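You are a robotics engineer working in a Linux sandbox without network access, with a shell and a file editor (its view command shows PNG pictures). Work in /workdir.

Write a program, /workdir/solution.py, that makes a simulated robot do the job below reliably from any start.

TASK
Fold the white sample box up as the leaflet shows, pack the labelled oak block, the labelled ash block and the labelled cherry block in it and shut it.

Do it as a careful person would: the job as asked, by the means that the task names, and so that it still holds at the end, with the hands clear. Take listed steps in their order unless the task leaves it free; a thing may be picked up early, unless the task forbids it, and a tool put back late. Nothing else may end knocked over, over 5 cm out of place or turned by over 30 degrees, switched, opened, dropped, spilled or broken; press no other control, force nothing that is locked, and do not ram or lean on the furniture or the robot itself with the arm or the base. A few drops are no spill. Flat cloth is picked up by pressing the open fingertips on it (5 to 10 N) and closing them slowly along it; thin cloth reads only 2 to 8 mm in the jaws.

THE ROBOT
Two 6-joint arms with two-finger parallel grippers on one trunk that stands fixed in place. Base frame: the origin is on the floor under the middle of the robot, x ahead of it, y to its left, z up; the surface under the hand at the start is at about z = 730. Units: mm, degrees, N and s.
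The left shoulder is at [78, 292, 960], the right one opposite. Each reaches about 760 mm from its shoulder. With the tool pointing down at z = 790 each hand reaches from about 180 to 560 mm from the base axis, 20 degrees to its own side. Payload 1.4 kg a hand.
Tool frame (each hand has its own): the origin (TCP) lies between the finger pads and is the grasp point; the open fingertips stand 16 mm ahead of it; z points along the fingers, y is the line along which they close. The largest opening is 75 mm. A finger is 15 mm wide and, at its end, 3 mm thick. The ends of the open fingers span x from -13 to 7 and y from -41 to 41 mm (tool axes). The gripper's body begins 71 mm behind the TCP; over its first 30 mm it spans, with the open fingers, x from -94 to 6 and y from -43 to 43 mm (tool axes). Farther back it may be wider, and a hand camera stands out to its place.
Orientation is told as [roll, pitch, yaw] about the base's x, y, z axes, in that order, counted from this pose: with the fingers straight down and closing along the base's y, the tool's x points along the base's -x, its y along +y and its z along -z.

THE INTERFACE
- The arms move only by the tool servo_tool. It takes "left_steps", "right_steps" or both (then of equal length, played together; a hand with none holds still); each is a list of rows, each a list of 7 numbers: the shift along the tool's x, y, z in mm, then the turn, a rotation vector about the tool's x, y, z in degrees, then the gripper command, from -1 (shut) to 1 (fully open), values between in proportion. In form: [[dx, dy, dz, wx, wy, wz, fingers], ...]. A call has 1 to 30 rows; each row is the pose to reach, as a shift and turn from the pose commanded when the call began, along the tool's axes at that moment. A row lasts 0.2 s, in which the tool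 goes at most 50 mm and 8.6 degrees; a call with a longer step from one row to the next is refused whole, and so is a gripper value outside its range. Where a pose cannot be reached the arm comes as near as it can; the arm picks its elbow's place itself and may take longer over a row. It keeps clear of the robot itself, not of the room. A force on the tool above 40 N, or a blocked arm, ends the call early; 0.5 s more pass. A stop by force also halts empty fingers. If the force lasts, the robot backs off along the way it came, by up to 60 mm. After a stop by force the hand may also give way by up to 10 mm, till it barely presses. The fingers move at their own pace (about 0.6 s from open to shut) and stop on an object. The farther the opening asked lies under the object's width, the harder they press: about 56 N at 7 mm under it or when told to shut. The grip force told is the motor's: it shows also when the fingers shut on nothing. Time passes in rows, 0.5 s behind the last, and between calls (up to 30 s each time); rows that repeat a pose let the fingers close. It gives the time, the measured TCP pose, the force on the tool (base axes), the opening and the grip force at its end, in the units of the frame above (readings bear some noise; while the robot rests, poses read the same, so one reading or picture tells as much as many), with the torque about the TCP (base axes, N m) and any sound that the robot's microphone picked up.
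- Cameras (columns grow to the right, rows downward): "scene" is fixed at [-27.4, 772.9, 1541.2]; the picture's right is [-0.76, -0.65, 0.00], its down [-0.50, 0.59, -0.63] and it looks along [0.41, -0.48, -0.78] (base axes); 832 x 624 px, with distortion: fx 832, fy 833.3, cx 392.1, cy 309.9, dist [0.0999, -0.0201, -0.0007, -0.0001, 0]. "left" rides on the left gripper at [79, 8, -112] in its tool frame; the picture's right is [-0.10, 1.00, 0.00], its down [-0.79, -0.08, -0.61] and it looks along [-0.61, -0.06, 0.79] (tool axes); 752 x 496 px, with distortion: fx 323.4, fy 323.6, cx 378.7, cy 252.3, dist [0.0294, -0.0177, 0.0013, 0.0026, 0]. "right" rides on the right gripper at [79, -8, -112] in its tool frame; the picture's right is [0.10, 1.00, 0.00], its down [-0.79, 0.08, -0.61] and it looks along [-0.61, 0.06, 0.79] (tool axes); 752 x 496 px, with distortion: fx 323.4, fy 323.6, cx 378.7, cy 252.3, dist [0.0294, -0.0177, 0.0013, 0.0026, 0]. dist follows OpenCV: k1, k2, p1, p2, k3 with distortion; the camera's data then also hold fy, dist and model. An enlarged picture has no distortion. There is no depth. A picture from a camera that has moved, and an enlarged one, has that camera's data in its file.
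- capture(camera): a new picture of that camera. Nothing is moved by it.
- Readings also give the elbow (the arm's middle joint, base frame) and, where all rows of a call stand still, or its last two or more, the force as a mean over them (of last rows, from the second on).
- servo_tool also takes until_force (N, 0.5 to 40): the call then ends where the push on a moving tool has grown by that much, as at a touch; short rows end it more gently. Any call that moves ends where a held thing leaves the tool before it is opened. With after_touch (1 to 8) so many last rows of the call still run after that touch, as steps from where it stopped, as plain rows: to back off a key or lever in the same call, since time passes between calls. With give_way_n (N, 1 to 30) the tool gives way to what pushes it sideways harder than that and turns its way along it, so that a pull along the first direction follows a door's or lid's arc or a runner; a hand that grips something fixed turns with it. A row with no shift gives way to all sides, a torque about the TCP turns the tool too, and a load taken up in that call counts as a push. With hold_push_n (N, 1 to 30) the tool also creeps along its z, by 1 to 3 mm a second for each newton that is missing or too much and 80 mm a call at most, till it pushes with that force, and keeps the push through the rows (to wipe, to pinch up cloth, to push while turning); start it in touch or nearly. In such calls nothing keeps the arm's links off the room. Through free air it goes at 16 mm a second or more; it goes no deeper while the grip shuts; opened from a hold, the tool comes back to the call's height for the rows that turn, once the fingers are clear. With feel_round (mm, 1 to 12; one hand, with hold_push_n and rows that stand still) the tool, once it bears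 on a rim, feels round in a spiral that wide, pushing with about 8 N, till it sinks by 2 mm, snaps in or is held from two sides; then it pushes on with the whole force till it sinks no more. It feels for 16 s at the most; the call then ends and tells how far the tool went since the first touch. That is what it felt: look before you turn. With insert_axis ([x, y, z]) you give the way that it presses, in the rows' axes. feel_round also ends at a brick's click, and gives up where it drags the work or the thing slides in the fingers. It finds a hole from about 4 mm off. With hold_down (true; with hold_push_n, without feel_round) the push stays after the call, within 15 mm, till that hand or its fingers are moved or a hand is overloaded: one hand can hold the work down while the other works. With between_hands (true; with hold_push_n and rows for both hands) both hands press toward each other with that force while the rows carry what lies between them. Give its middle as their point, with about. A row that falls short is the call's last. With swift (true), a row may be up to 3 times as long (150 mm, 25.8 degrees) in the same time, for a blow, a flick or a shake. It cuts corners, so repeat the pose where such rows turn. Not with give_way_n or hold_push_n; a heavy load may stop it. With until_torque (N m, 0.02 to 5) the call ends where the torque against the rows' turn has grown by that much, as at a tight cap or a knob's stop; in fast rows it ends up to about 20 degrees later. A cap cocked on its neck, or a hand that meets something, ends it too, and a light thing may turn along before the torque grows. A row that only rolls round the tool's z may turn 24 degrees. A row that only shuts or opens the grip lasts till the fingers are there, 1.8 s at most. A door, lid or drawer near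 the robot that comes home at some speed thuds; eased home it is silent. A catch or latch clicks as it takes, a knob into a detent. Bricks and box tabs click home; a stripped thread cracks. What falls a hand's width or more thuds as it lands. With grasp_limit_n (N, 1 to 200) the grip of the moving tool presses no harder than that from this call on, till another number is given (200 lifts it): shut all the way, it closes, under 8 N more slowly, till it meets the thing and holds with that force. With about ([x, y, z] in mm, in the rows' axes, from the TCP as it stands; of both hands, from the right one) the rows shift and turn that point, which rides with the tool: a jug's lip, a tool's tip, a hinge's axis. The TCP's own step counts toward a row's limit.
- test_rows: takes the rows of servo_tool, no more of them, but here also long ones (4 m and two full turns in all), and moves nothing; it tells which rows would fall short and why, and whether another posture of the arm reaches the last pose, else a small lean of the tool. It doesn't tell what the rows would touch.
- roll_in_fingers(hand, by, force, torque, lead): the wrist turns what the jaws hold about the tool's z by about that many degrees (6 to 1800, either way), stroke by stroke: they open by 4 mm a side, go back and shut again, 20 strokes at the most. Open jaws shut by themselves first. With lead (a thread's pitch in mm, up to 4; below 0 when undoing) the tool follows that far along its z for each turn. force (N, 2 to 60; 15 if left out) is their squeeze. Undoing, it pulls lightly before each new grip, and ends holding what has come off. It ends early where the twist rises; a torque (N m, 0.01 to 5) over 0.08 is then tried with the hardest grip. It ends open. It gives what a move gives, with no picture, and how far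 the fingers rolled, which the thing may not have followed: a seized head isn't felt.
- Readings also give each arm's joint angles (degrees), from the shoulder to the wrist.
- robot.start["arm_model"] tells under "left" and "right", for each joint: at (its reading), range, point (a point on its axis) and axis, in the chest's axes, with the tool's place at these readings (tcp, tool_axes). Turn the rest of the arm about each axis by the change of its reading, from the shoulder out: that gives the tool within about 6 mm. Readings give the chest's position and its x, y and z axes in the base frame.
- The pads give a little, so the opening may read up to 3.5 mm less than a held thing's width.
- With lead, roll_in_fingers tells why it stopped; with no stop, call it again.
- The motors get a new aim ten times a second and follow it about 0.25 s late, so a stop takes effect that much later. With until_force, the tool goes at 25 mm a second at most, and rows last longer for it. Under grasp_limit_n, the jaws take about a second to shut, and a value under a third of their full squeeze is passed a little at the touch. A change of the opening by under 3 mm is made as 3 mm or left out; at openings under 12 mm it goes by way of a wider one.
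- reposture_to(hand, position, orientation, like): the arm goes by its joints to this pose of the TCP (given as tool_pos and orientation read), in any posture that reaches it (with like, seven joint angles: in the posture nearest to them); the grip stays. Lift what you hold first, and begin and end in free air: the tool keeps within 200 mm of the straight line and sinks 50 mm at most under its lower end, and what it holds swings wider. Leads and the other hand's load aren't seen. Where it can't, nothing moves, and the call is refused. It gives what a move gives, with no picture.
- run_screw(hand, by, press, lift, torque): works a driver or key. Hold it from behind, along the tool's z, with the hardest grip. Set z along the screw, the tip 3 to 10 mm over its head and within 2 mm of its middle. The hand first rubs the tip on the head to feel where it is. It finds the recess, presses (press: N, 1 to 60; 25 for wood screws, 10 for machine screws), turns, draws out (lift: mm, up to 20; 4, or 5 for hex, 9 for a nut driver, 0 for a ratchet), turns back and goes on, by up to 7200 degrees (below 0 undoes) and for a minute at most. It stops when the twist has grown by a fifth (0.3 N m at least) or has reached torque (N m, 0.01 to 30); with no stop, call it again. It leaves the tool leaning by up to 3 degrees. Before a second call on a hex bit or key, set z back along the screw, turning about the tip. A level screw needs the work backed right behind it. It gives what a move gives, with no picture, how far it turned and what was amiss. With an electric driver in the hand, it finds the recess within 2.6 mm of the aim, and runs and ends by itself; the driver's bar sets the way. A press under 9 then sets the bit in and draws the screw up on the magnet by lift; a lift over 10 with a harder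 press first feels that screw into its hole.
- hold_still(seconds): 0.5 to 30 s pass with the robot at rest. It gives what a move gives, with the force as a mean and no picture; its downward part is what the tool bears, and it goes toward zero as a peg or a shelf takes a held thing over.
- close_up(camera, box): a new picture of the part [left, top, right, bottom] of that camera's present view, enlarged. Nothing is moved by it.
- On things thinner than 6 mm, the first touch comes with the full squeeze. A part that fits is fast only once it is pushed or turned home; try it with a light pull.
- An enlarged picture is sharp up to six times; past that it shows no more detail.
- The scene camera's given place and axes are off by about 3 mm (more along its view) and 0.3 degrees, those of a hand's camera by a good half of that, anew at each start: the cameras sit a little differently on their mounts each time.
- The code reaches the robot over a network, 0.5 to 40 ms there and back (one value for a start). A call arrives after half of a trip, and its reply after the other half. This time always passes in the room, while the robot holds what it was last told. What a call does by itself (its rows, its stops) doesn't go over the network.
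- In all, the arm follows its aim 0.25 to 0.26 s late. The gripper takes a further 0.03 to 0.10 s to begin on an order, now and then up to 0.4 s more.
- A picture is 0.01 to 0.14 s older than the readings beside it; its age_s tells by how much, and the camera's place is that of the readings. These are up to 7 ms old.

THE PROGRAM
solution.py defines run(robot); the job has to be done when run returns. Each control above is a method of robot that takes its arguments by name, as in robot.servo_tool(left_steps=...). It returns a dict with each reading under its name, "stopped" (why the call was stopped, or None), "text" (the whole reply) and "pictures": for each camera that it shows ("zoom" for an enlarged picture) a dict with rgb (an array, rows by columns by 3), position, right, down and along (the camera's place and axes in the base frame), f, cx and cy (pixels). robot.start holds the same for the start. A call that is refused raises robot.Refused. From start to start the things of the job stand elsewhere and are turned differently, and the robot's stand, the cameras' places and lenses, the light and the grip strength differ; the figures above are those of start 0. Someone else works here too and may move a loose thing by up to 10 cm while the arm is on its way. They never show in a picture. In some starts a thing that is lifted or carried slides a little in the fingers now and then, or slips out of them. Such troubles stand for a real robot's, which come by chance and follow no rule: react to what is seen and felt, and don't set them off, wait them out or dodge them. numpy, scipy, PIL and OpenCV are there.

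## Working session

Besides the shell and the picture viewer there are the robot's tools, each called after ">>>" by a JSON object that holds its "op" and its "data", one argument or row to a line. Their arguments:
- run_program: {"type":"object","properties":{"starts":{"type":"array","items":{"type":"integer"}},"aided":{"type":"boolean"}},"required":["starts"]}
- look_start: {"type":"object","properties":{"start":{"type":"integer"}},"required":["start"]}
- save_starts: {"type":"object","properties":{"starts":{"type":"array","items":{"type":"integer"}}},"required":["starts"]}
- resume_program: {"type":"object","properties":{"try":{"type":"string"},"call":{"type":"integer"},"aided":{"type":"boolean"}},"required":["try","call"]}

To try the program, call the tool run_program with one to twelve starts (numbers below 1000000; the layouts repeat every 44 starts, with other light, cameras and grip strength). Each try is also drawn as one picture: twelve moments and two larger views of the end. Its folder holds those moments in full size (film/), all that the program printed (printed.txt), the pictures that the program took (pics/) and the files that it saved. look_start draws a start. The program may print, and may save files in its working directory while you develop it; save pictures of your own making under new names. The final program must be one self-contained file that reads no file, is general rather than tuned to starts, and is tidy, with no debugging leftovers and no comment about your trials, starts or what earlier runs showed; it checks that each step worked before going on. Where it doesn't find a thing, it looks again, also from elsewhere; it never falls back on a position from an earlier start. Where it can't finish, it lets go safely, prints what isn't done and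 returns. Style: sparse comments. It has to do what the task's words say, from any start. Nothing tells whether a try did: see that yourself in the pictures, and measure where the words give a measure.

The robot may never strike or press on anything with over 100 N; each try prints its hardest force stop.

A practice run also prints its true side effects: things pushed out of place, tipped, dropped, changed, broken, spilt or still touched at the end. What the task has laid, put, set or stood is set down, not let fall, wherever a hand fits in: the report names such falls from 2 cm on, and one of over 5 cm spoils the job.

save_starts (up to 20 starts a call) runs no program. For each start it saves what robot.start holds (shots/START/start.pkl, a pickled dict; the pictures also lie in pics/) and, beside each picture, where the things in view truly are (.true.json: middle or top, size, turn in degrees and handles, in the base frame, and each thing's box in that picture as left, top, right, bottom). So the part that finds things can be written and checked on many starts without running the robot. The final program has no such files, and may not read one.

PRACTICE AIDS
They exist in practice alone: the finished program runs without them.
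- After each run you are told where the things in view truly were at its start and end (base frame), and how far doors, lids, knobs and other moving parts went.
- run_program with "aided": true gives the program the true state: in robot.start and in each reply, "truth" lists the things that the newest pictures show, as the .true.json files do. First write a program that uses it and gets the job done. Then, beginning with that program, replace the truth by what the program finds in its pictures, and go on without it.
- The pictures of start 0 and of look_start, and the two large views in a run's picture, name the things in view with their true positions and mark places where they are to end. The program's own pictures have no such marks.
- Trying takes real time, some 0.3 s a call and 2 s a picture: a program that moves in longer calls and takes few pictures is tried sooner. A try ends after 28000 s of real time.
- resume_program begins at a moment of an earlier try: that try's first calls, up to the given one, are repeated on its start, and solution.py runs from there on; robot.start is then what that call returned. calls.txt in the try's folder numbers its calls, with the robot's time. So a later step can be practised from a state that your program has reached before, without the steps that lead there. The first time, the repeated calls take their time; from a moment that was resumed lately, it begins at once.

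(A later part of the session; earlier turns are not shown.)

>>> {"op": "run_program", "data": {
  "starts": [95,81,96,47,48,44,45,46,50,57,59,62],
  "aided": true
}}

```text
start 95: the program ran to its end; ended at 1797 s after 1076 calls; force stops 0; side effects: none; picture: runs/098_start95/film.png
truly, at the start (base frame, mm): white sample box middle [324.0, 151.0, 731.0], turned -16.0 degrees; labelled oak block middle [379.0, -186.0, 751.0], turned 135.0 degrees; white sample box inside top [324.0, 153.0, 733.0], turned -16.0 degrees; labelled ash block middle [322.0, -242.0, 751.0], turned 135.0 degrees; labelled cherry block middle [265.0, -298.0, 751.0], turned 135.0 degrees; order board middle [322.0, -242.0, 736.0], turned 135.0 degrees; white sample box front wall middle [294.0, 45.0, 731.0], turned to -0.0 degrees (shut 90.0, open 0.0); white sample box left front ear middle [177.0, 76.0, 731.0], turned to -0.0 degrees (shut 90.0, open 0.0); white sample box wall top middle [286.0, 18.0, 731.0], turned to -0.0 degrees (shut 90.0, open 0.0); white sample box inner wall middle [279.0, -8.0, 731.0], turned to 0.0 degrees (shut 90.0, open 0.0); white sample box left side middle [208.0, 184.0, 731.0], turned to 0.0 degrees (shut 90.0, open 0.0); white sample box right front ear middle [409.0, 10.0, 731.0], turned to -0.0 degrees (shut 90.0, open 0.0); white sample box right side middle [440.0, 118.0, 731.0], turned to 0.0 degrees (shut 90.0, open 0.0); white sample box back wall middle [354.0, 258.0, 731.0], turned to -0.0 degrees (shut 90.0, open 0.0); white sample box left back ear middle [238.0, 290.0, 731.0], turned to 0.0 degrees (shut 90.0, open 0.0); white sample box right back ear middle [470.0, 224.0, 731.0], turned to 0.0 degrees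 (shut 90.0, open 0.0)
truly, at the end (base frame, mm): white sample box middle [378.0, 29.0, 731.0], turned -11.0 degrees; order board middle [322.0, -242.0, 736.0], turned 135.0 degrees; white sample box left back ear middle [325.0, 123.0, 756.0], turned to 92.2 degrees (shut 90.0, open 0.0); white sample box back wall middle [394.0, 114.0, 756.0], turned to 90.5 degrees (shut 90.0, open 0.0); white sample box wall top middle [362.0, -53.0, 780.0], turned to 83.8 degrees (shut 90.0, open 0.0); white sample box front wall middle [362.0, -56.0, 756.0], turned to 89.4 degrees (shut 90.0, open 0.0); white sample box inner wall middle [363.0, -49.0, 757.0], turned to 95.3 degrees (shut 90.0, open 0.0); white sample box lid middle [379.0, 34.0, 776.0], turned to 92.1 degrees (shut 90.0, open 0.0); white sample box left lid wing middle [287.0, 49.0, 757.0], turned to 87.8 degrees (shut 90.0, open 0.0); box leaflet middle [659.0, 183.0, 863.0], turned -101.0 degrees; white sample box left side middle [283.0, 47.0, 756.0], turned to 89.6 degrees (shut 90.0, open 0.0); white sample box lid flap middle [364.0, -41.0, 753.0], turned to 102.4 degrees (shut 90.0, open 0.0)
truly, parts that move: white sample box front wall turns from 90 (shut) to 0 (open) degrees: -0 at the start, -9.1 to 91.7 on the way, 89.4 at the end; white sample box left front ear turns from 90 (shut) to 0 (open) degrees: -0 at the start, -10.4 to 131.7 on the way, 89.6 at the end; white sample box wall top turns from 90 (shut) to 0 (open) degrees: -0 at the start, -0.2 to 89.3 on the way, 83.8 at the end; white sample box inner wall turns from 90 (shut) to 0 (open) degrees: 0 at the start, 0 to 121.4 on the way, 95.3 at the end; white sample box left side turns from 90 (shut) to 0 (open) degrees: 0 at the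 start, 0 to 141.1 on the way, 89.6 at the end; white sample box right front ear turns from 90 (shut) to 0 (open) degrees: -0 at the start, -14 to 126.5 on the way, 89.6 at the end; white sample box right side turns from 90 (shut) to 0 (open) degrees: 0 at the start, 0 to 142.7 on the way, 89.5 at the end; white sample box back wall turns from 90 (shut) to 0 (open) degrees: -0 at the start, -1.5 to 90.6 on the way, 90.5 at the end
The box is folded, packed and shut.

start 81: the program ran to its end; ended at 3337 s after 1980 calls; force stops 0; side effects: none; picture: runs/098_start81/film.png
truly, at the start (base frame, mm): white sample box middle [410.0, 167.0, 731.0], turned 21.0 degrees; labelled oak block middle [251.0, -125.0, 751.0], turned -85.0 degrees; white sample box inside top [409.0, 169.0, 733.0], turned 21.0 degrees; labelled ash block middle [330.0, -118.0, 751.0], turned -85.0 degrees; labelled cherry block middle [410.0, -110.0, 751.0], turned -85.0 degrees; order board middle [330.0, -118.0, 736.0], turned -85.0 degrees; white sample box left side middle [297.0, 124.0, 731.0], turned to 0.0 degrees (shut 90.0, open 0.0); white sample box back wall middle [370.0, 270.0, 731.0], turned to -0.0 degrees (shut 90.0, open 0.0); white sample box front wall middle [450.0, 64.0, 731.0], turned to -0.0 degrees (shut 90.0, open 0.0); white sample box left back ear middle [258.0, 226.0, 731.0], turned to 0.0 degrees (shut 90.0, open 0.0); white sample box left front ear middle [338.0, 19.0, 731.0], turned to -0.0 degrees (shut 90.0, open 0.0); white sample box wall top middle [460.0, 38.0, 731.0], turned to -0.0 degrees (shut 90.0, open 0.0); white sample box right side middle [523.0, 210.0, 731.0], turned to 0.0 degrees (shut 90.0, open 0.0);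 white sample box inner wall middle [469.0, 13.0, 731.0], turned to 0.0 degrees (shut 90.0, open 0.0); white sample box right back ear middle [483.0, 313.0, 731.0], turned to 0.0 degrees (shut 90.0, open 0.0); white sample box right front ear middle [563.0, 105.0, 731.0], turned to -0.0 degrees (shut 90.0, open 0.0)
truly, at the end (base frame, mm): white sample box middle [400.0, 84.0, 731.0], turned -16.0 degrees; labelled oak block middle [194.0, -131.0, 747.0], turned -69.0 degrees; white sample box inside top [401.0, 86.0, 733.0], turned -16.0 degrees; labelled ash block middle [453.0, 68.0, 742.0], turned -106.0 degrees; labelled cherry block middle [350.0, 96.0, 742.0], turned -106.0 degrees; white sample box left lid wing middle [361.0, 323.0, 747.0], turned to 57.4 degrees (shut 90.0, open 0.0); white sample box lid flap middle [479.0, 367.0, 751.0], turned to 101.6 degrees (shut 90.0, open 0.0); white sample box lid middle [459.0, 293.0, 732.0], turned to -0.0 degrees (shut 90.0, open 0.0); white sample box left back ear middle [355.0, 182.0, 756.0], turned to 92.7 degrees (shut 90.0, open 0.0); white sample box back wall middle [430.0, 191.0, 732.0], turned to 0.0 degrees (shut 90.0, open 0.0); white sample box right lid wing middle [557.0, 268.0, 748.0], turned to 59.8 degrees (shut 90.0, open 0.0); white sample box left side middle [307.0, 111.0, 756.0], turned to 89.7 degrees (shut 90.0, open 0.0); order board middle [330.0, -119.0, 736.0], turned -85.0 degrees; white sample box right back ear middle [490.0, 146.0, 756.0], turned to 89.6 degrees (shut 90.0, open 0.0); box leaflet middle [709.0, 301.0, 863.0], turned -86.0 degrees
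truly, parts that move: white sample box left side turns from 90 (shut) to 0 (open) degrees: 0 at the start, 0 to 140.7 on the way, 89.7 at the end; white sample box back wall turns from 90 (shut) to 0 (open) degrees: -0 at the start, -1.4 to 1.3 on the way, 0 at the end; white sample box front wall turns from 90 (shut) to 0 (open) degrees: -0 at the start, -2.1 to 92.1 on the way, 89.4 at the end; white sample box left back ear turns from 90 (shut) to 0 (open) degrees: 0 at the start, -10 to 164.2 on the way, 92.7 at the end; white sample box left front ear turns from 90 (shut) to 0 (open) degrees: -0 at the start, -9.8 to 130.5 on the way, 89.6 at the end; white sample box wall top turns from 90 (shut) to 0 (open) degrees: -0 at the start, -1.3 to 97.2 on the way, 94.5 at the end; white sample box right side turns from 90 (shut) to 0 (open) degrees: 0 at the start, 0 to 143 on the way, 89.7 at the end; white sample box inner wall turns from 90 (shut) to 0 (open) degrees: 0 at the start, 0 to 109.1 on the way, 84.7 at the end
Not done: packing the blocks, shutting the lid (2 of the blocks are in the box).

start 96: the program ran to its end; ended at 2041 s after 1239 calls; force stops 3, the hardest at 40 N; side effects: none; picture: runs/098_start96/film.png
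truly, at the start (base frame, mm): white sample box middle [311.0, 240.0, 731.0], turned 4.0 degrees; labelled oak block middle [283.0, -43.0, 751.0], turned -160.0 degrees; white sample box inside top [311.0, 242.0, 733.0], turned 4.0 degrees; labelled ash block middle [309.0, -119.0, 751.0], turned -160.0 degrees; labelled cherry block middle [336.0, -194.0, 751.0], turned -160.0 degrees; order board middle [309.0, -119.0, 736.0], turned -160.0 degrees; white sample box back wall middle [304.0, 350.0, 731.0], turned to -0.0 degrees (shut 90.0, open 0.0); white sample box right side middle [431.0, 248.0, 731.0], turned to 0.0 degrees (shut 90.0, open 0.0); white sample box inner wall middle [322.0, 75.0, 731.0], turned to -0.0 degrees (shut 90.0, open 0.0); white sample box front wall middle [318.0, 129.0, 731.0], turned to -0.0 degrees (shut 90.0, open 0.0); white sample box right back ear middle [424.0, 358.0, 731.0], turned to 0.0 degrees (shut 90.0, open 0.0); white sample box left side middle [190.0, 232.0, 731.0], turned to 0.0 degrees (shut 90.0, open 0.0); white sample box wall top middle [320.0, 102.0, 731.0], turned to -0.0 degrees (shut 90.0, open 0.0); white sample box left back ear middle [183.0, 342.0, 731.0], turned to 0.0 degrees (shut 90.0, open 0.0); white sample box right front ear middle [439.0, 136.0, 731.0], turned to -0.0 degrees (shut 90.0, open 0.0); white sample box left front ear middle [198.0, 120.0, 731.0], turned to -0.0 degrees (shut 90.0, open 0.0)
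truly, at the end (base frame, mm): white sample box middle [340.0, 132.0, 731.0], turned -11.0 degrees; white sample box inside top [340.0, 134.0, 733.0], turned -11.0 degrees; white sample box left back ear middle [288.0, 227.0, 756.0], turned to 91.8 degrees (shut 90.0, open 0.0); white sample box back wall middle [357.0, 217.0, 756.0], turned to 89.7 degrees (shut 90.0, open 0.0); white sample box lid middle [341.0, 137.0, 776.0], turned to 93.0 degrees (shut 90.0, open 0.0); white sample box left lid wing middle [249.0, 154.0, 757.0], turned to 87.8 degrees (shut 90.0, open 0.0); white sample box left side middle [245.0, 151.0, 756.0], turned to 89.6 degrees (shut 90.0, open 0.0); order board middle [309.0, -119.0, 736.0], turned -160.0 degrees; white sample box right lid wing middle [431.0, 117.0, 757.0], turned to 87.8 degrees (shut 90.0, open 0.0); white sample box right side middle [434.0, 113.0, 756.0], turned to 89.8 degrees (shut 90.0, open 0.0); box leaflet middle [663.0, 255.0, 863.0], turned -95.0 degrees; white sample box wall top middle [323.0, 50.0, 780.0], turned to 85.0 degrees (shut 90.0, open 0.0); white sample box lid flap middle [326.0, 63.0, 753.0], turned to 102.8 degrees (shut 90.0, open 0.0); white sample box inner wall middle [324.0, 54.0, 757.0], turned to 94.1 degrees (shut 90.0, open 0.0); white sample box front wall middle [322.0, 47.0, 756.0], turned to 89.4 degrees (shut 90.0, open 0.0)
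truly, parts that move: white sample box back wall turns from 90 (shut) to 0 (open) degrees: -0 at the start, -1.5 to 90.6 on the way, 89.7 at the end; white sample box right side turns from 90 (shut) to 0 (open) degrees: 0 at the start, 0 to 143.3 on the way, 89.8 at the end; white sample box inner wall turns from 90 (shut) to 0 (open) degrees: -0 at the start, -0 to 122.2 on the way, 94.1 at the end; white sample box front wall turns from 90 (shut) to 0 (open) degrees: -0 at the start, -1.4 to 91.6 on the way, 89.4 at the end; white sample box right back ear turns from 90 (shut) to 0 (open) degrees: 0 at the start, -16.1 to 158.8 on the way, 89.6 at the end; white sample box left side turns from 90 (shut) to 0 (open) degrees: 0 at the start, 0 to 141.6 on the way, 89.6 at the end; white sample box wall top turns from 90 (shut) to 0 (open) degrees: -0 at the start, -1.8 to 90.9 on the way, 85 at the end; white sample box left back ear turns from 90 (shut) to 0 (open) degrees: 0 at the start, -11.8 to 165.1 on the way, 91.8 at the end
The box is folded, packed and shut.

start 47: the program ran to its end; ended at 2092 s after 1262 calls; force stops 4, the hardest at 40 N; side effects: none; picture: runs/098_start47/film.png
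truly, at the start (base frame, mm): white sample box middle [355.0, 238.0, 731.0], turned 0.0 degrees; labelled oak block middle [250.0, -30.0, 751.0], turned 180.0 degrees; white sample box inside top [355.0, 240.0, 733.0], turned 0.0 degrees; labelled ash block middle [250.0, -110.0, 751.0], turned 180.0 degrees; labelled cherry block middle [250.0, -190.0, 751.0], turned 180.0 degrees; order board middle [250.0, -110.0, 736.0], turned 180.0 degrees; white sample box inner wall middle [357.0, 73.0, 731.0], turned to 0.0 degrees (shut 90.0, open 0.0); white sample box wall top middle [357.0, 100.0, 731.0], turned to -0.0 degrees (shut 90.0, open 0.0); white sample box left front ear middle [236.0, 125.0, 731.0], turned to -0.0 degrees (shut 90.0, open 0.0); white sample box left side middle [235.0, 237.0, 731.0], turned to 0.0 degrees (shut 90.0, open 0.0); white sample box front wall middle [356.0, 127.0, 731.0], turned to -0.0 degrees (shut 90.0, open 0.0); white sample box back wall middle [355.0, 349.0, 731.0], turned to -0.0 degrees (shut 90.0, open 0.0); white sample box left back ear middle [234.0, 347.0, 731.0], turned to 0.0 degrees (shut 90.0, open 0.0); white sample box right side middle [476.0, 239.0, 731.0], turned to 0.0 degrees (shut 90.0, open 0.0); white sample box right back ear middle [475.0, 349.0, 731.0], turned to 0.0 degrees (shut 90.0, open 0.0); white sample box right front ear middle [477.0, 127.0, 731.0], turned to -0.0 degrees (shut 90.0, open 0.0)
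truly, at the end (base frame, mm): white sample box middle [377.0, 100.0, 731.0], turned -3.0 degrees; white sample box left back ear middle [312.0, 185.0, 756.0], turned to 92.9 degrees (shut 90.0, open 0.0); white sample box back wall middle [381.0, 186.0, 756.0], turned to 90.6 degrees (shut 90.0, open 0.0); white sample box lid middle [378.0, 105.0, 776.0], turned to 92.1 degrees (shut 90.0, open 0.0); white sample box left lid wing middle [285.0, 107.0, 757.0], turned to 87.8 degrees (shut 90.0, open 0.0); white sample box left side middle [281.0, 105.0, 756.0], turned to 89.6 degrees (shut 90.0, open 0.0); order board middle [249.0, -113.0, 736.0], turned 179.0 degrees; box leaflet middle [675.0, 311.0, 863.0], turned -92.0 degrees; white sample box right lid wing middle [470.0, 98.0, 757.0], turned to 87.8 degrees (shut 90.0, open 0.0); white sample box right side middle [474.0, 95.0, 756.0], turned to 89.5 degrees (shut 90.0, open 0.0)
truly, parts that move: white sample box inner wall turns from 90 (shut) to 0 (open) degrees: 0 at the start, 0 to 120.5 on the way, 94.6 at the end; white sample box wall top turns from 90 (shut) to 0 (open) degrees: -0 at the start, -1.3 to 89.4 on the way, 84.5 at the end; white sample box left front ear turns from 90 (shut) to 0 (open) degrees: -0 at the start, -11.8 to 131.7 on the way, 89.6 at the end; white sample box left side turns from 90 (shut) to 0 (open) degrees: 0 at the start, 0 to 141.7 on the way, 89.6 at the end; white sample box front wall turns from 90 (shut) to 0 (open) degrees: -0 at the start, -4.9 to 91.7 on the way, 89.4 at the end; white sample box back wall turns from 90 (shut) to 0 (open) degrees: -0 at the start, -1.1 to 90.7 on the way, 90.6 at the end; white sample box left back ear turns from 90 (shut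) to 0 (open) degrees: 0 at the start, -12 to 165.1 on the way, 92.9 at the end; white sample box right side turns from 90 (shut) to 0 (open) degrees: 0 at the start, 0 to 143.4 on the way, 89.5 at the end
The box is folded, packed and shut.

start 48: the program ran to its end; ended at 2028 s after 1155 calls; force stops 1, the hardest at 40 N; side effects: none; picture: runs/098_start48/film.png
truly, at the start (base frame, mm): white sample box middle [402.0, 246.0, 731.0], turned 16.0 degrees; labelled oak block middle [376.0, -82.0, 751.0], turned -114.0 degrees; white sample box inside top [401.0, 248.0, 733.0], turned 16.0 degrees; labelled ash block middle [449.0, -115.0, 751.0], turned -114.0 degrees; labelled cherry block middle [522.0, -148.0, 751.0], turned -114.0 degrees; white sample box left side middle [286.0, 213.0, 731.0], turned to 0.0 degrees (shut 90.0, open 0.0); white sample box left back ear middle [256.0, 319.0, 731.0], turned to 0.0 degrees (shut 90.0, open 0.0); white sample box left front ear middle [316.0, 105.0, 731.0], turned to -0.0 degrees (shut 90.0, open 0.0); white sample box back wall middle [372.0, 353.0, 731.0], turned to -0.0 degrees (shut 90.0, open 0.0); white sample box front wall middle [432.0, 140.0, 731.0], turned to -0.0 degrees (shut 90.0, open 0.0); white sample box wall top middle [439.0, 113.0, 731.0], turned to -0.0 degrees (shut 90.0, open 0.0); white sample box inner wall middle [447.0, 87.0, 731.0], turned to -0.0 degrees (shut 90.0, open 0.0); white sample box right side middle [518.0, 279.0, 731.0], turned to 0.0 degrees (shut 90.0, open 0.0); white sample box right back ear middle [488.0, 385.0, 731.0], turned to 0.0 degrees (shut 90.0, open 0.0); white sample box left lid wing middle [235.0, 427.0, 731.0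], turned to 0.0 degrees (shut 90.0, open 0.0); white sample box right front ear middle [548.0, 171.0, 731.0], turned to -0.0 degrees (shut 90.0, open 0.0)
truly, at the end (base frame, mm): white sample box middle [343.0, 121.0, 731.0], turned -5.0 degrees; white sample box inside top [343.0, 123.0, 733.0], turned -5.0 degrees; white sample box back wall middle [350.0, 207.0, 756.0], turned to 90.5 degrees (shut 90.0, open 0.0); white sample box left back ear middle [281.0, 210.0, 756.0], turned to 91.3 degrees (shut 90.0, open 0.0); white sample box lid middle [343.0, 126.0, 776.0], turned to 92.2 degrees (shut 90.0, open 0.0); white sample box left lid wing middle [251.0, 132.0, 757.0], turned to 87.8 degrees (shut 90.0, open 0.0); white sample box left side middle [246.0, 130.0, 756.0], turned to 89.5 degrees (shut 90.0, open 0.0); white sample box right lid wing middle [435.0, 116.0, 757.0], turned to 87.8 degrees (shut 90.0, open 0.0); white sample box right side middle [439.0, 113.0, 756.0], turned to 89.7 degrees (shut 90.0, open 0.0); box leaflet middle [681.0, 394.0, 863.0], turned -82.0 degrees; white sample box wall top middle [335.0, 38.0, 780.0], turned to 88.9 degrees (shut 90.0, open 0.0); order board middle [449.0, -115.0, 736.0], turned -114.0 degrees; white sample box lid flap middle [337.0, 50.0, 753.0], turned to 102.7 degrees (shut 90.0, open 0.0); white sample box inner wall middle [336.0, 42.0, 756.0], turned to 90.2 degrees (shut 90.0, open 0.0); white sample box left front ear middle [268.0, 44.0, 756.0], turned to 89.6 degrees (shut 90.0, open 0.0); white sample box front wall middle [335.0, 35.0, 756.0], turned to 89.4 degrees (shut 90.0, open 0.0)
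truly, parts that move: white sample box left side turns from 90 (shut) to 0 (open) degrees: 0 at the start, 0 to 140.6 on the way, 89.5 at the end; white sample box left back ear turns from 90 (shut) to 0 (open) degrees: 0 at the start, -9.8 to 162 on the way, 91.3 at the end; white sample box left front ear turns from 90 (shut) to 0 (open) degrees: -0 at the start, -9.6 to 131.4 on the way, 89.6 at the end; white sample box back wall turns from 90 (shut) to 0 (open) degrees: -0 at the start, -1.8 to 90.6 on the way, 90.5 at the end; white sample box front wall turns from 90 (shut) to 0 (open) degrees: -0 at the start, -0.8 to 91.9 on the way, 89.4 at the end; white sample box wall top turns from 90 (shut) to 0 (open) degrees: -0 at the start, -0.7 to 97.1 on the way, 88.9 at the end; white sample box inner wall turns from 90 (shut) to 0 (open) degrees: -0 at the start, -0 to 110.4 on the way, 90.2 at the end; white sample box right side turns from 90 (shut) to 0 (open) degrees: 0 at the start, 0 to 143.7 on the way, 89.7 at the end
The box is folded, packed and shut.

start 44: the program ran to its end; ended at 2450 s after 1371 calls; force stops 1, the hardest at 40 N; side effects: none; picture: runs/098_start44/film.png
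truly, at the start (base frame, mm): white sample box middle [336.0, 246.0, 731.0], turned -7.0 degrees; labelled oak block middle [517.0, -143.0, 751.0], turned 71.0 degrees; white sample box inside top [336.0, 248.0, 733.0], turned -7.0 degrees; labelled ash block middle [441.0, -117.0, 751.0], turned 71.0 degrees; labelled cherry block middle [366.0, -90.0, 751.0], turned 71.0 degrees; white sample box front wall middle [324.0, 136.0, 731.0], turned to -0.0 degrees (shut 90.0, open 0.0); white sample box wall top middle [320.0, 109.0, 731.0], turned to -0.0 degrees (shut 90.0, open 0.0); white sample box left side middle [216.0, 260.0, 731.0], turned to 0.0 degrees (shut 90.0, open 0.0); white sample box right side middle [456.0, 232.0, 731.0], turned to 0.0 degrees (shut 90.0, open 0.0); white sample box back wall middle [349.0, 356.0, 731.0], turned to -0.0 degrees (shut 90.0, open 0.0); white sample box inner wall middle [317.0, 82.0, 731.0], turned to 0.0 degrees (shut 90.0, open 0.0); white sample box left front ear middle [204.0, 148.0, 731.0], turned to -0.0 degrees (shut 90.0, open 0.0); white sample box right front ear middle [443.0, 121.0, 731.0], turned to -0.0 degrees (shut 90.0, open 0.0); white sample box left back ear middle [229.0, 369.0, 731.0], turned to 0.0 degrees (shut 90.0, open 0.0); white sample box right back ear middle [469.0, 342.0, 731.0], turned to 0.0 degrees (shut 90.0, open 0.0); white sample box lid middle [361.0, 461.0, 731.0], turned to 0.0 degrees (shut 90.0, open 0.0)
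truly, at the end (base frame, mm): white sample box middle [372.0, 105.0, 731.0], turned -3.0 degrees; white sample box left back ear middle [307.0, 190.0, 756.0], turned to 95.3 degrees (shut 90.0, open 0.0); white sample box back wall middle [377.0, 191.0, 756.0], turned to 90.6 degrees (shut 90.0, open 0.0); white sample box lid middle [372.0, 110.0, 776.0], turned to 92.1 degrees (shut 90.0, open 0.0); white sample box left lid wing middle [280.0, 113.0, 757.0], turned to 87.8 degrees (shut 90.0, open 0.0); white sample box left side middle [276.0, 111.0, 756.0], turned to 89.7 degrees (shut 90.0, open 0.0); box leaflet middle [664.0, 278.0, 863.0], turned -94.0 degrees; order board middle [441.0, -117.0, 736.0], turned 71.0 degrees; white sample box right lid wing middle [465.0, 102.0, 757.0], turned to 87.8 degrees (shut 90.0, open 0.0); white sample box right side middle [469.0, 100.0, 756.0], turned to 89.6 degrees (shut 90.0, open 0.0); white sample box wall top middle [367.0, 22.0, 779.0], turned to 91.1 degrees (shut 90.0, open 0.0)
truly, parts that move: white sample box front wall turns from 90 (shut) to 0 (open) degrees: -0 at the start, -1 to 91.6 on the way, 89.4 at the end; white sample box wall top turns from 90 (shut) to 0 (open) degrees: -0 at the start, -1.2 to 94.4 on the way, 91.1 at the end; white sample box left side turns from 90 (shut) to 0 (open) degrees: 0 at the start, 0 to 141.3 on the way, 89.7 at the end; white sample box right side turns from 90 (shut) to 0 (open) degrees: 0 at the start, 0 to 143.6 on the way, 89.6 at the end; white sample box back wall turns from 90 (shut) to 0 (open) degrees: -0 at the start, -1.5 to 90.7 on the way, 90.6 at the end; white sample box inner wall turns from 90 (shut) to 0 (open) degrees: 0 at the start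, 0 to 109.2 on the way, 88 at the end; white sample box left front ear turns from 90 (shut) to 0 (open) degrees: -0 at the start, -11 to 131.6 on the way, 89.6 at the end; white sample box right front ear turns from 90 (shut) to 0 (open) degrees: -0 at the start, -16.6 to 128.1 on the way, 89.6 at the end
The box is folded, packed and shut.

start 45: the program ran to its end; ended at 1666 s after 981 calls; force stops 0; side effects: none; picture: runs/098_start45/film.png
truly, at the start (base frame, mm): white sample box middle [307.0, 79.0, 731.0], turned -8.0 degrees; labelled oak block middle [484.0, -327.0, 751.0], turned 38.0 degrees; white sample box inside top [307.0, 80.0, 733.0], turned -8.0 degrees; labelled ash block middle [434.0, -264.0, 751.0], turned 38.0 degrees; labelled cherry block middle [385.0, -201.0, 751.0], turned 38.0 degrees; white sample box front wall middle [292.0, -31.0, 731.0], turned to -0.0 degrees (shut 90.0, open 0.0); white sample box wall top middle [288.0, -58.0, 731.0], turned to -0.0 degrees (shut 90.0, open 0.0); white sample box left front ear middle [172.0, -16.0, 731.0], turned to -0.0 degrees (shut 90.0, open 0.0); white sample box inner wall middle [284.0, -85.0, 731.0], turned to 0.0 degrees (shut 90.0, open 0.0); white sample box left side middle [187.0, 95.0, 731.0], turned to 0.0 degrees (shut 90.0, open 0.0); white sample box right front ear middle [411.0, -49.0, 731.0], turned to -0.0 degrees (shut 90.0, open 0.0); white sample box right side middle [426.0, 62.0, 731.0], turned to 0.0 degrees (shut 90.0, open 0.0); white sample box back wall middle [322.0, 188.0, 731.0], turned to -0.0 degrees (shut 90.0, open 0.0); white sample box left back ear middle [202.0, 204.0, 731.0], turned to 0.0 degrees (shut 90.0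, open 0.0); white sample box right back ear middle [441.0, 171.0, 731.0], turned to 0.0 degrees (shut 90.0, open 0.0); order board middle [434.0, -264.0, 736.0], turned 38.0 degrees
truly, at the end (base frame, mm): white sample box middle [357.0, 88.0, 731.0], turned -3.0 degrees; order board middle [434.0, -264.0, 736.0], turned 38.0 degrees; white sample box back wall middle [362.0, 174.0, 756.0], turned to 90.7 degrees (shut 90.0, open 0.0); white sample box left back ear middle [292.0, 173.0, 756.0], turned to 95.7 degrees (shut 90.0, open 0.0); white sample box lid middle [357.0, 93.0, 776.0], turned to 92.0 degrees (shut 90.0, open 0.0); white sample box left lid wing middle [264.0, 96.0, 757.0], turned to 87.8 degrees (shut 90.0, open 0.0); white sample box left side middle [260.0, 94.0, 756.0], turned to 89.7 degrees (shut 90.0, open 0.0); white sample box right lid wing middle [450.0, 85.0, 757.0], turned to 87.9 degrees (shut 90.0, open 0.0); white sample box right side middle [453.0, 82.0, 756.0], turned to 90.5 degrees (shut 90.0, open 0.0)
truly, parts that move: white sample box front wall turns from 90 (shut) to 0 (open) degrees: -0 at the start, -0.5 to 92.5 on the way, 89.4 at the end; white sample box wall top turns from 90 (shut) to 0 (open) degrees: -0 at the start, -1.1 to 96.4 on the way, 83.2 at the end; white sample box left front ear turns from 90 (shut) to 0 (open) degrees: -0 at the start, -9.3 to 131.3 on the way, 89.6 at the end; white sample box inner wall turns from 90 (shut) to 0 (open) degrees: 0 at the start, 0 to 109.1 on the way, 95.8 at the end; white sample box left side turns from 90 (shut) to 0 (open) degrees: 0 at the start, 0 to 140.5 on the way, 89.7 at the end; white sample box right front ear turns from 90 (shut) to 0 (open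) degrees: -0 at the start, -12.6 to 130.8 on the way, 89.6 at the end; white sample box right side turns from 90 (shut) to 0 (open) degrees: 0 at the start, 0 to 142.1 on the way, 90.5 at the end; white sample box back wall turns from 90 (shut) to 0 (open) degrees: -0 at the start, -1 to 90.8 on the way, 90.7 at the end
The box is folded, packed and shut.

start 46: the program ran to its end; ended at 3188 s after 1939 calls; force stops 2, the hardest at 40 N; side effects: none; picture: runs/098_start46/film.png
truly, at the start (base frame, mm): white sample box middle [312.0, 55.0, 731.0], turned 20.0 degrees; labelled oak block middle [346.0, -227.0, 751.0], turned -100.0 degrees; white sample box inside top [311.0, 57.0, 733.0], turned 20.0 degrees; labelled ash block middle [425.0, -241.0, 751.0], turned -100.0 degrees; labelled cherry block middle [504.0, -254.0, 751.0], turned -100.0 degrees; white sample box right side middle [425.0, 97.0, 731.0], turned to 0.0 degrees (shut 90.0, open 0.0); white sample box back wall middle [273.0, 159.0, 731.0], turned to -0.0 degrees (shut 90.0, open 0.0); white sample box front wall middle [351.0, -49.0, 731.0], turned to -0.0 degrees (shut 90.0, open 0.0); white sample box right back ear middle [387.0, 200.0, 731.0], turned to 0.0 degrees (shut 90.0, open 0.0); white sample box left side middle [199.0, 13.0, 731.0], turned to 0.0 degrees (shut 90.0, open 0.0); white sample box wall top middle [360.0, -75.0, 731.0], turned to -0.0 degrees (shut 90.0, open 0.0); white sample box right front ear middle [464.0, -8.0, 731.0], turned to -0.0 degrees (shut 90.0, open 0.0); order board middle [425.0, -241.0, 736.0], turned -100.0 degrees; white sample box left back ear middle [161.0, 116.0, 731.0], turned to 0.0 degrees (shut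 90.0, open 0.0); white sample box inner wall middle [370.0, -100.0, 731.0], turned to 0.0 degrees (shut 90.0, open 0.0); white sample box left front ear middle [238.0, -92.0, 731.0], turned to -0.0 degrees (shut 90.0, open 0.0)
truly, at the end (base frame, mm): white sample box middle [416.0, 61.0, 731.0], turned -4.0 degrees; order board middle [425.0, -241.0, 736.0], turned -99.0 degrees; white sample box left back ear middle [352.0, 147.0, 756.0], turned to 94.3 degrees (shut 90.0, open 0.0); white sample box back wall middle [422.0, 148.0, 756.0], turned to 90.6 degrees (shut 90.0, open 0.0); white sample box lid middle [416.0, 66.0, 776.0], turned to 91.9 degrees (shut 90.0, open 0.0); white sample box left lid wing middle [324.0, 70.0, 757.0], turned to 87.8 degrees (shut 90.0, open 0.0); white sample box left side middle [320.0, 68.0, 756.0], turned to 89.6 degrees (shut 90.0, open 0.0); white sample box wall top middle [410.0, -22.0, 780.0], turned to 86.9 degrees (shut 90.0, open 0.0)
truly, parts that move: white sample box right side turns from 90 (shut) to 0 (open) degrees: 0 at the start, 0 to 142 on the way, 89.5 at the end; white sample box back wall turns from 90 (shut) to 0 (open) degrees: -0 at the start, -0.6 to 90.7 on the way, 90.6 at the end; white sample box front wall turns from 90 (shut) to 0 (open) degrees: -0 at the start, -1.5 to 91.7 on the way, 89.4 at the end; white sample box right back ear turns from 90 (shut) to 0 (open) degrees: 0 at the start, -12.7 to 157.7 on the way, 92.7 at the end; white sample box left side turns from 90 (shut) to 0 (open) degrees: 0 at the start, 0 to 141 on the way, 89.6 at the end; white sample box wall top turns from 90 (shut) to 0 (open) degrees: -0 at the start, -0.8 to 90.3 on the way, 86.9 at the end;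 white sample box right front ear turns from 90 (shut) to 0 (open) degrees: -0 at the start, -12.5 to 131.2 on the way, 89.6 at the end; white sample box left back ear turns from 90 (shut) to 0 (open) degrees: 0 at the start, -10.6 to 165 on the way, 94.3 at the end
The box is folded, packed and shut.

start 50: the program ran to its end; ended at 1821 s after 1050 calls; force stops 0; side effects: none; picture: runs/098_start50/film.png
truly, at the start (base frame, mm): white sample box middle [337.0, 215.0, 731.0], turned 27.0 degrees; labelled oak block middle [423.0, -101.0, 751.0], turned 118.0 degrees; white sample box inside top [336.0, 217.0, 733.0], turned 27.0 degrees; labelled ash block middle [353.0, -139.0, 751.0], turned 118.0 degrees; labelled cherry block middle [282.0, -176.0, 751.0], turned 118.0 degrees; order board middle [353.0, -139.0, 736.0], turned 118.0 degrees; white sample box front wall middle [387.0, 116.0, 731.0], turned to -0.0 degrees (shut 90.0, open 0.0); white sample box wall top middle [399.0, 92.0, 731.0], turned to -0.0 degrees (shut 90.0, open 0.0); white sample box left side middle [229.0, 161.0, 731.0], turned to 0.0 degrees (shut 90.0, open 0.0); white sample box right side middle [444.0, 270.0, 731.0], turned to 0.0 degrees (shut 90.0, open 0.0); white sample box back wall middle [287.0, 314.0, 731.0], turned to -0.0 degrees (shut 90.0, open 0.0); white sample box inner wall middle [411.0, 68.0, 731.0], turned to -0.0 degrees (shut 90.0, open 0.0); white sample box left front ear middle [280.0, 61.0, 731.0], turned to -0.0 degrees (shut 90.0, open 0.0); white sample box right front ear middle [495.0, 169.0, 731.0], turned to -0.0 degrees (shut 90.0, open 0.0); white sample box left back ear middle [179.0, 259.0, 731.0],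 turned to 0.0 degrees (shut 90.0, open 0.0); white sample box right back ear middle [394.0, 368.0, 731.0], turned to 0.0 degrees (shut 90.0, open 0.0)
truly, at the end (base frame, mm): white sample box middle [366.0, 112.0, 731.0], turned -5.0 degrees; white sample box left back ear middle [303.0, 200.0, 756.0], turned to 92.5 degrees (shut 90.0, open 0.0); white sample box back wall middle [373.0, 198.0, 756.0], turned to 90.6 degrees (shut 90.0, open 0.0); white sample box lid middle [366.0, 117.0, 776.0], turned to 92.1 degrees (shut 90.0, open 0.0); white sample box left lid wing middle [273.0, 123.0, 757.0], turned to 87.8 degrees (shut 90.0, open 0.0); order board middle [353.0, -139.0, 736.0], turned 118.0 degrees; white sample box left side middle [269.0, 121.0, 756.0], turned to 89.6 degrees (shut 90.0, open 0.0); white sample box right side middle [462.0, 104.0, 756.0], turned to 89.6 degrees (shut 90.0, open 0.0); white sample box wall top middle [358.0, 29.0, 780.0], turned to 84.7 degrees (shut 90.0, open 0.0); white sample box inner wall middle [358.0, 33.0, 757.0], turned to 94.4 degrees (shut 90.0, open 0.0); box leaflet middle [721.0, 343.0, 863.0], turned -103.0 degrees
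truly, parts that move: white sample box front wall turns from 90 (shut) to 0 (open) degrees: -0 at the start, -3.1 to 91.6 on the way, 89.4 at the end; white sample box wall top turns from 90 (shut) to 0 (open) degrees: -0 at the start, -2.9 to 90.6 on the way, 84.7 at the end; white sample box left side turns from 90 (shut) to 0 (open) degrees: 0 at the start, 0 to 141.2 on the way, 89.6 at the end; white sample box right side turns from 90 (shut) to 0 (open) degrees: 0 at the start, 0 to 143.6 on the way, 89.6 at the end; white sample box back wall turns from 90 (shut) to 0 (open) degrees: -0 at the start, -1.3 to 90.6 on the way, 90.6 at the end; white sample box inner wall turns from 90 (shut) to 0 (open) degrees: -0 at the start, -0 to 123.1 on the way, 94.4 at the end; white sample box left front ear turns from 90 (shut) to 0 (open) degrees: -0 at the start, -10.8 to 131.5 on the way, 89.6 at the end; white sample box right front ear turns from 90 (shut) to 0 (open) degrees: -0 at the start, -16.7 to 128.5 on the way, 89.6 at the end
The box is folded, packed and shut.

start 57: the program ran to its end; ended at 1669 s after 993 calls; force stops 0; side effects: none; picture: runs/098_start57/film.png
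truly, at the start (base frame, mm): white sample box middle [468.0, 111.0, 731.0], turned -8.0 degrees; labelled oak block middle [532.0, -164.0, 751.0], turned 157.0 degrees; white sample box inside top [468.0, 113.0, 733.0], turned -8.0 degrees; labelled ash block middle [500.0, -238.0, 751.0], turned 157.0 degrees; labelled cherry block middle [469.0, -311.0, 751.0], turned 157.0 degrees; white sample box left side middle [349.0, 127.0, 731.0], turned to 0.0 degrees (shut 90.0, open 0.0); white sample box left front ear middle [334.0, 16.0, 731.0], turned to -0.0 degrees (shut 90.0, open 0.0); white sample box left back ear middle [363.0, 237.0, 731.0], turned to 0.0 degrees (shut 90.0, open 0.0); white sample box front wall middle [453.0, 2.0, 731.0], turned to -0.0 degrees (shut 90.0, open 0.0); white sample box wall top middle [450.0, -26.0, 731.0], turned to -0.0 degrees (shut 90.0, open 0.0); white sample box back wall middle [483.0, 221.0, 731.0], turned to -0.0 degrees (shut 90.0, open 0.0); white sample box inner wall middle [446.0, -52.0, 731.0], turned to 0.0 degrees (shut 90.0, open 0.0); white sample box left lid wing middle [388.0, 344.0, 731.0], turned to 0.0 degrees (shut 90.0, open 0.0); white sample box right side middle [588.0, 95.0, 731.0], turned to 0.0 degrees (shut 90.0, open 0.0); white sample box lid middle [497.0, 326.0, 731.0], turned to 0.0 degrees (shut 90.0, open 0.0); white sample box right front ear middle [573.0, -16.0, 731.0], turned to -0.0 degrees (shut 90.0, open 0.0)
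truly, at the end (base frame, mm): white sample box middle [397.0, 25.0, 731.0], turned -11.0 degrees; order board middle [500.0, -238.0, 736.0], turned 157.0 degrees; white sample box left back ear middle [345.0, 119.0, 756.0], turned to 92.3 degrees (shut 90.0, open 0.0); white sample box back wall middle [414.0, 110.0, 756.0], turned to 90.5 degrees (shut 90.0, open 0.0); white sample box wall top middle [381.0, -57.0, 780.0], turned to 90.4 degrees (shut 90.0, open 0.0); white sample box front wall middle [381.0, -60.0, 756.0], turned to 89.4 degrees (shut 90.0, open 0.0); white sample box inner wall middle [382.0, -53.0, 756.0], turned to 88.8 degrees (shut 90.0, open 0.0); white sample box left lid wing middle [307.0, 45.0, 757.0], turned to 87.8 degrees (shut 90.0, open 0.0); white sample box left side middle [302.0, 44.0, 756.0], turned to 89.6 degrees (shut 90.0, open 0.0); white sample box lid middle [398.0, 30.0, 776.0], turned to 92.1 degrees (shut 90.0, open 0.0)
truly, parts that move: white sample box left side turns from 90 (shut) to 0 (open) degrees: 0 at the start, 0 to 140.3 on the way, 89.6 at the end; white sample box left front ear turns from 90 (shut) to 0 (open) degrees: -0 at the start, -8.7 to 131.4 on the way, 89.6 at the end; white sample box left back ear turns from 90 (shut) to 0 (open) degrees: 0 at the start, -9 to 164.5 on the way, 92.3 at the end; white sample box front wall turns from 90 (shut) to 0 (open) degrees: -0 at the start, -2.1 to 92.2 on the way, 89.4 at the end; white sample box wall top turns from 90 (shut) to 0 (open) degrees: -0 at the start, -0.3 to 97.2 on the way, 90.4 at the end; white sample box back wall turns from 90 (shut) to 0 (open) degrees: -0 at the start, -1.5 to 90.6 on the way, 90.5 at the end; white sample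 box inner wall turns from 90 (shut) to 0 (open) degrees: 0 at the start, 0 to 109.8 on the way, 88.8 at the end; white sample box left lid wing turns from 90 (shut) to 0 (open) degrees: 0 at the start, 0 to 108.5 on the way, 87.8 at the end
The box is folded, packed and shut.

start 59: the program ran to its end; ended at 1900 s after 1126 calls; force stops 2, the hardest at 40 N; side effects: none; picture: runs/098_start59/film.png
truly, at the start (base frame, mm): white sample box middle [312.0, 142.0, 731.0], turned 32.0 degrees; labelled oak block middle [347.0, -204.0, 751.0], turned -97.0 degrees; white sample box inside top [311.0, 144.0, 733.0], turned 32.0 degrees; labelled ash block middle [426.0, -213.0, 751.0], turned -97.0 degrees; labelled cherry block middle [506.0, -222.0, 751.0], turned -97.0 degrees; white sample box front wall middle [371.0, 48.0, 731.0], turned to -0.0 degrees (shut 90.0, open 0.0); white sample box wall top middle [385.0, 25.0, 731.0], turned to -0.0 degrees (shut 90.0, open 0.0); white sample box left side middle [209.0, 78.0, 731.0], turned to 0.0 degrees (shut 90.0, open 0.0); white sample box left front ear middle [269.0, -17.0, 731.0], turned to -0.0 degrees (shut 90.0, open 0.0); white sample box inner wall middle [399.0, 2.0, 731.0], turned to -0.0 degrees (shut 90.0, open 0.0); white sample box right side middle [414.0, 206.0, 731.0], turned to 0.0 degrees (shut 90.0, open 0.0); order board middle [426.0, -213.0, 736.0], turned -97.0 degrees; white sample box back wall middle [253.0, 236.0, 731.0], turned to -0.0 degrees (shut 90.0, open 0.0); white sample box right front ear middle [474.0, 111.0, 731.0], turned to -0.0 degrees (shut 90.0, open 0.0); white sample box right back ear middle [355.0, 300.0, 731.0], turned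 to 0.0 degrees (shut 90.0, open 0.0); white sample box lid middle [197.0, 325.0, 731.0], turned to -0.0 degrees (shut 90.0, open 0.0)
truly, at the end (base frame, mm): white sample box middle [370.0, 38.0, 731.0], turned -8.0 degrees; white sample box inside top [370.0, 40.0, 733.0], turned -8.0 degrees; order board middle [426.0, -213.0, 736.0], turned -97.0 degrees; white sample box left back ear middle [312.0, 129.0, 756.0], turned to 93.3 degrees (shut 90.0, open 0.0); white sample box back wall middle [382.0, 124.0, 756.0], turned to 90.6 degrees (shut 90.0, open 0.0); white sample box wall top middle [358.0, -44.0, 780.0], turned to 85.5 degrees (shut 90.0, open 0.0); white sample box lid middle [371.0, 43.0, 776.0], turned to 92.1 degrees (shut 90.0, open 0.0); white sample box front wall middle [358.0, -48.0, 756.0], turned to 89.4 degrees (shut 90.0, open 0.0); white sample box inner wall middle [359.0, -40.0, 756.0], turned to 93.6 degrees (shut 90.0, open 0.0); white sample box left lid wing middle [278.0, 54.0, 757.0], turned to 87.8 degrees (shut 90.0, open 0.0); white sample box left side middle [274.0, 52.0, 756.0], turned to 89.6 degrees (shut 90.0, open 0.0); white sample box left front ear middle [292.0, -35.0, 756.0], turned to 89.6 degrees (shut 90.0, open 0.0)
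truly, parts that move: white sample box front wall turns from 90 (shut) to 0 (open) degrees: -0 at the start, -2.6 to 91.8 on the way, 89.4 at the end; white sample box wall top turns from 90 (shut) to 0 (open) degrees: -0 at the start, -0.6 to 91 on the way, 85.5 at the end; white sample box left side turns from 90 (shut) to 0 (open) degrees: 0 at the start, 0 to 141.2 on the way, 89.6 at the end; white sample box left front ear turns from 90 (shut) to 0 (open) degrees: -0 at the start, -10.7 to 131.1 on the way, 89.6 at the end; white sample box inner wall turns from 90 (shut) to 0 (open) degrees: -0 at the start, -0 to 121.7 on the way, 93.6 at the end; white sample box right side turns from 90 (shut) to 0 (open) degrees: 0 at the start, 0 to 142.9 on the way, 89.5 at the end; white sample box back wall turns from 90 (shut) to 0 (open) degrees: -0 at the start, -1 to 90.7 on the way, 90.6 at the end; white sample box right front ear turns from 90 (shut) to 0 (open) degrees: -0 at the start, -14.3 to 131.6 on the way, 89.6 at the end
The box is folded, packed and shut.

start 62: the program ran to its end; ended at 1708 s after 1043 calls; force stops 0; side effects: none; picture: runs/098_start62/film.png
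truly, at the start (base frame, mm): white sample box middle [379.0, 123.0, 731.0], turned -6.0 degrees; labelled oak block middle [507.0, -174.0, 751.0], turned 165.0 degrees; white sample box inside top [379.0, 125.0, 733.0], turned -6.0 degrees; labelled ash block middle [486.0, -252.0, 751.0], turned 165.0 degrees; labelled cherry block middle [465.0, -329.0, 751.0], turned 165.0 degrees; white sample box left side middle [259.0, 135.0, 731.0], turned to 0.0 degrees (shut 90.0, open 0.0); white sample box left front ear middle [248.0, 24.0, 731.0], turned to -0.0 degrees (shut 90.0, open 0.0); white sample box front wall middle [368.0, 13.0, 731.0], turned to -0.0 degrees (shut 90.0, open 0.0); white sample box wall top middle [365.0, -15.0, 731.0], turned to -0.0 degrees (shut 90.0, open 0.0); white sample box left back ear middle [271.0, 245.0, 731.0], turned to 0.0 degrees (shut 90.0, open 0.0); white sample box back wall middle [391.0, 233.0, 731.0], turned to -0.0 degrees (shut 90.0, open 0.0); white sample box inner wall middle [362.0, -41.0, 731.0], turned to 0.0 degrees (shut 90.0, open 0.0); white sample box right side middle [499.0, 110.0, 731.0], turned to 0.0 degrees (shut 90.0, open 0.0); white sample box right front ear middle [487.0, -1.0, 731.0], turned to -0.0 degrees (shut 90.0, open 0.0); white sample box right back ear middle [510.0, 220.0, 731.0], turned to 0.0 degrees (shut 90.0, open 0.0); order board middle [486.0, -252.0, 736.0], turned 165.0 degrees
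truly, at the end (base frame, mm): white sample box middle [379.0, 39.0, 731.0], turned -9.0 degrees; white sample box inside top [379.0, 41.0, 733.0], turned -9.0 degrees; order board middle [487.0, -252.0, 736.0], turned 165.0 degrees; white sample box left back ear middle [323.0, 131.0, 756.0], turned to 92.2 degrees (shut 90.0, open 0.0); white sample box back wall middle [393.0, 124.0, 756.0], turned to 90.5 degrees (shut 90.0, open 0.0); white sample box right back ear middle [461.0, 110.0, 756.0], turned to 90.1 degrees (shut 90.0, open 0.0); white sample box wall top middle [365.0, -44.0, 780.0], turned to 84.1 degrees (shut 90.0, open 0.0); white sample box lid middle [380.0, 43.0, 776.0], turned to 92.2 degrees (shut 90.0, open 0.0); white sample box left lid wing middle [288.0, 56.0, 757.0], turned to 87.8 degrees (shut 90.0, open 0.0); white sample box front wall middle [365.0, -47.0, 756.0], turned to 89.4 degrees (shut 90.0, open 0.0); white sample box left side middle [283.0, 54.0, 756.0], turned to 89.6 degrees (shut 90.0, open 0.0); white sample box inner wall middle [366.0, -40.0, 757.0], turned to 95.0 degrees (shut 90.0, open 0.0); white sample box left front ear middle [299.0, -33.0, 756.0], turned to 89.6 degrees (shut 90.0, open 0.0); white sample box lid flap middle [367.0, -32.0, 753.0], turned to 102.6 degrees (shut 90.0, open 0.0)
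truly, parts that move: white sample box left side turns from 90 (shut) to 0 (open) degrees: 0 at the start, 0 to 140.5 on the way, 89.6 at the end; white sample box left front ear turns from 90 (shut) to 0 (open) degrees: -0 at the start, -9.3 to 130.6 on the way, 89.6 at the end; white sample box front wall turns from 90 (shut) to 0 (open) degrees: -0 at the start, -2.3 to 91.6 on the way, 89.4 at the end; white sample box wall top turns from 90 (shut) to 0 (open) degrees: -0 at the start, -1.5 to 89.8 on the way, 84.1 at the end; white sample box left back ear turns from 90 (shut) to 0 (open) degrees: 0 at the start, -9.5 to 164.2 on the way, 92.2 at the end; white sample box back wall turns from 90 (shut) to 0 (open) degrees: -0 at the start, -1.4 to 90.6 on the way, 90.5 at the end; white sample box inner wall turns from 90 (shut) to 0 (open) degrees: 0 at the start, 0 to 122.1 on the way, 95 at the end; white sample box right side turns from 90 (shut) to 0 (open) degrees: 0 at the start, 0 to 142.5 on the way, 89.5 at the end
The box is folded, packed and shut.
```

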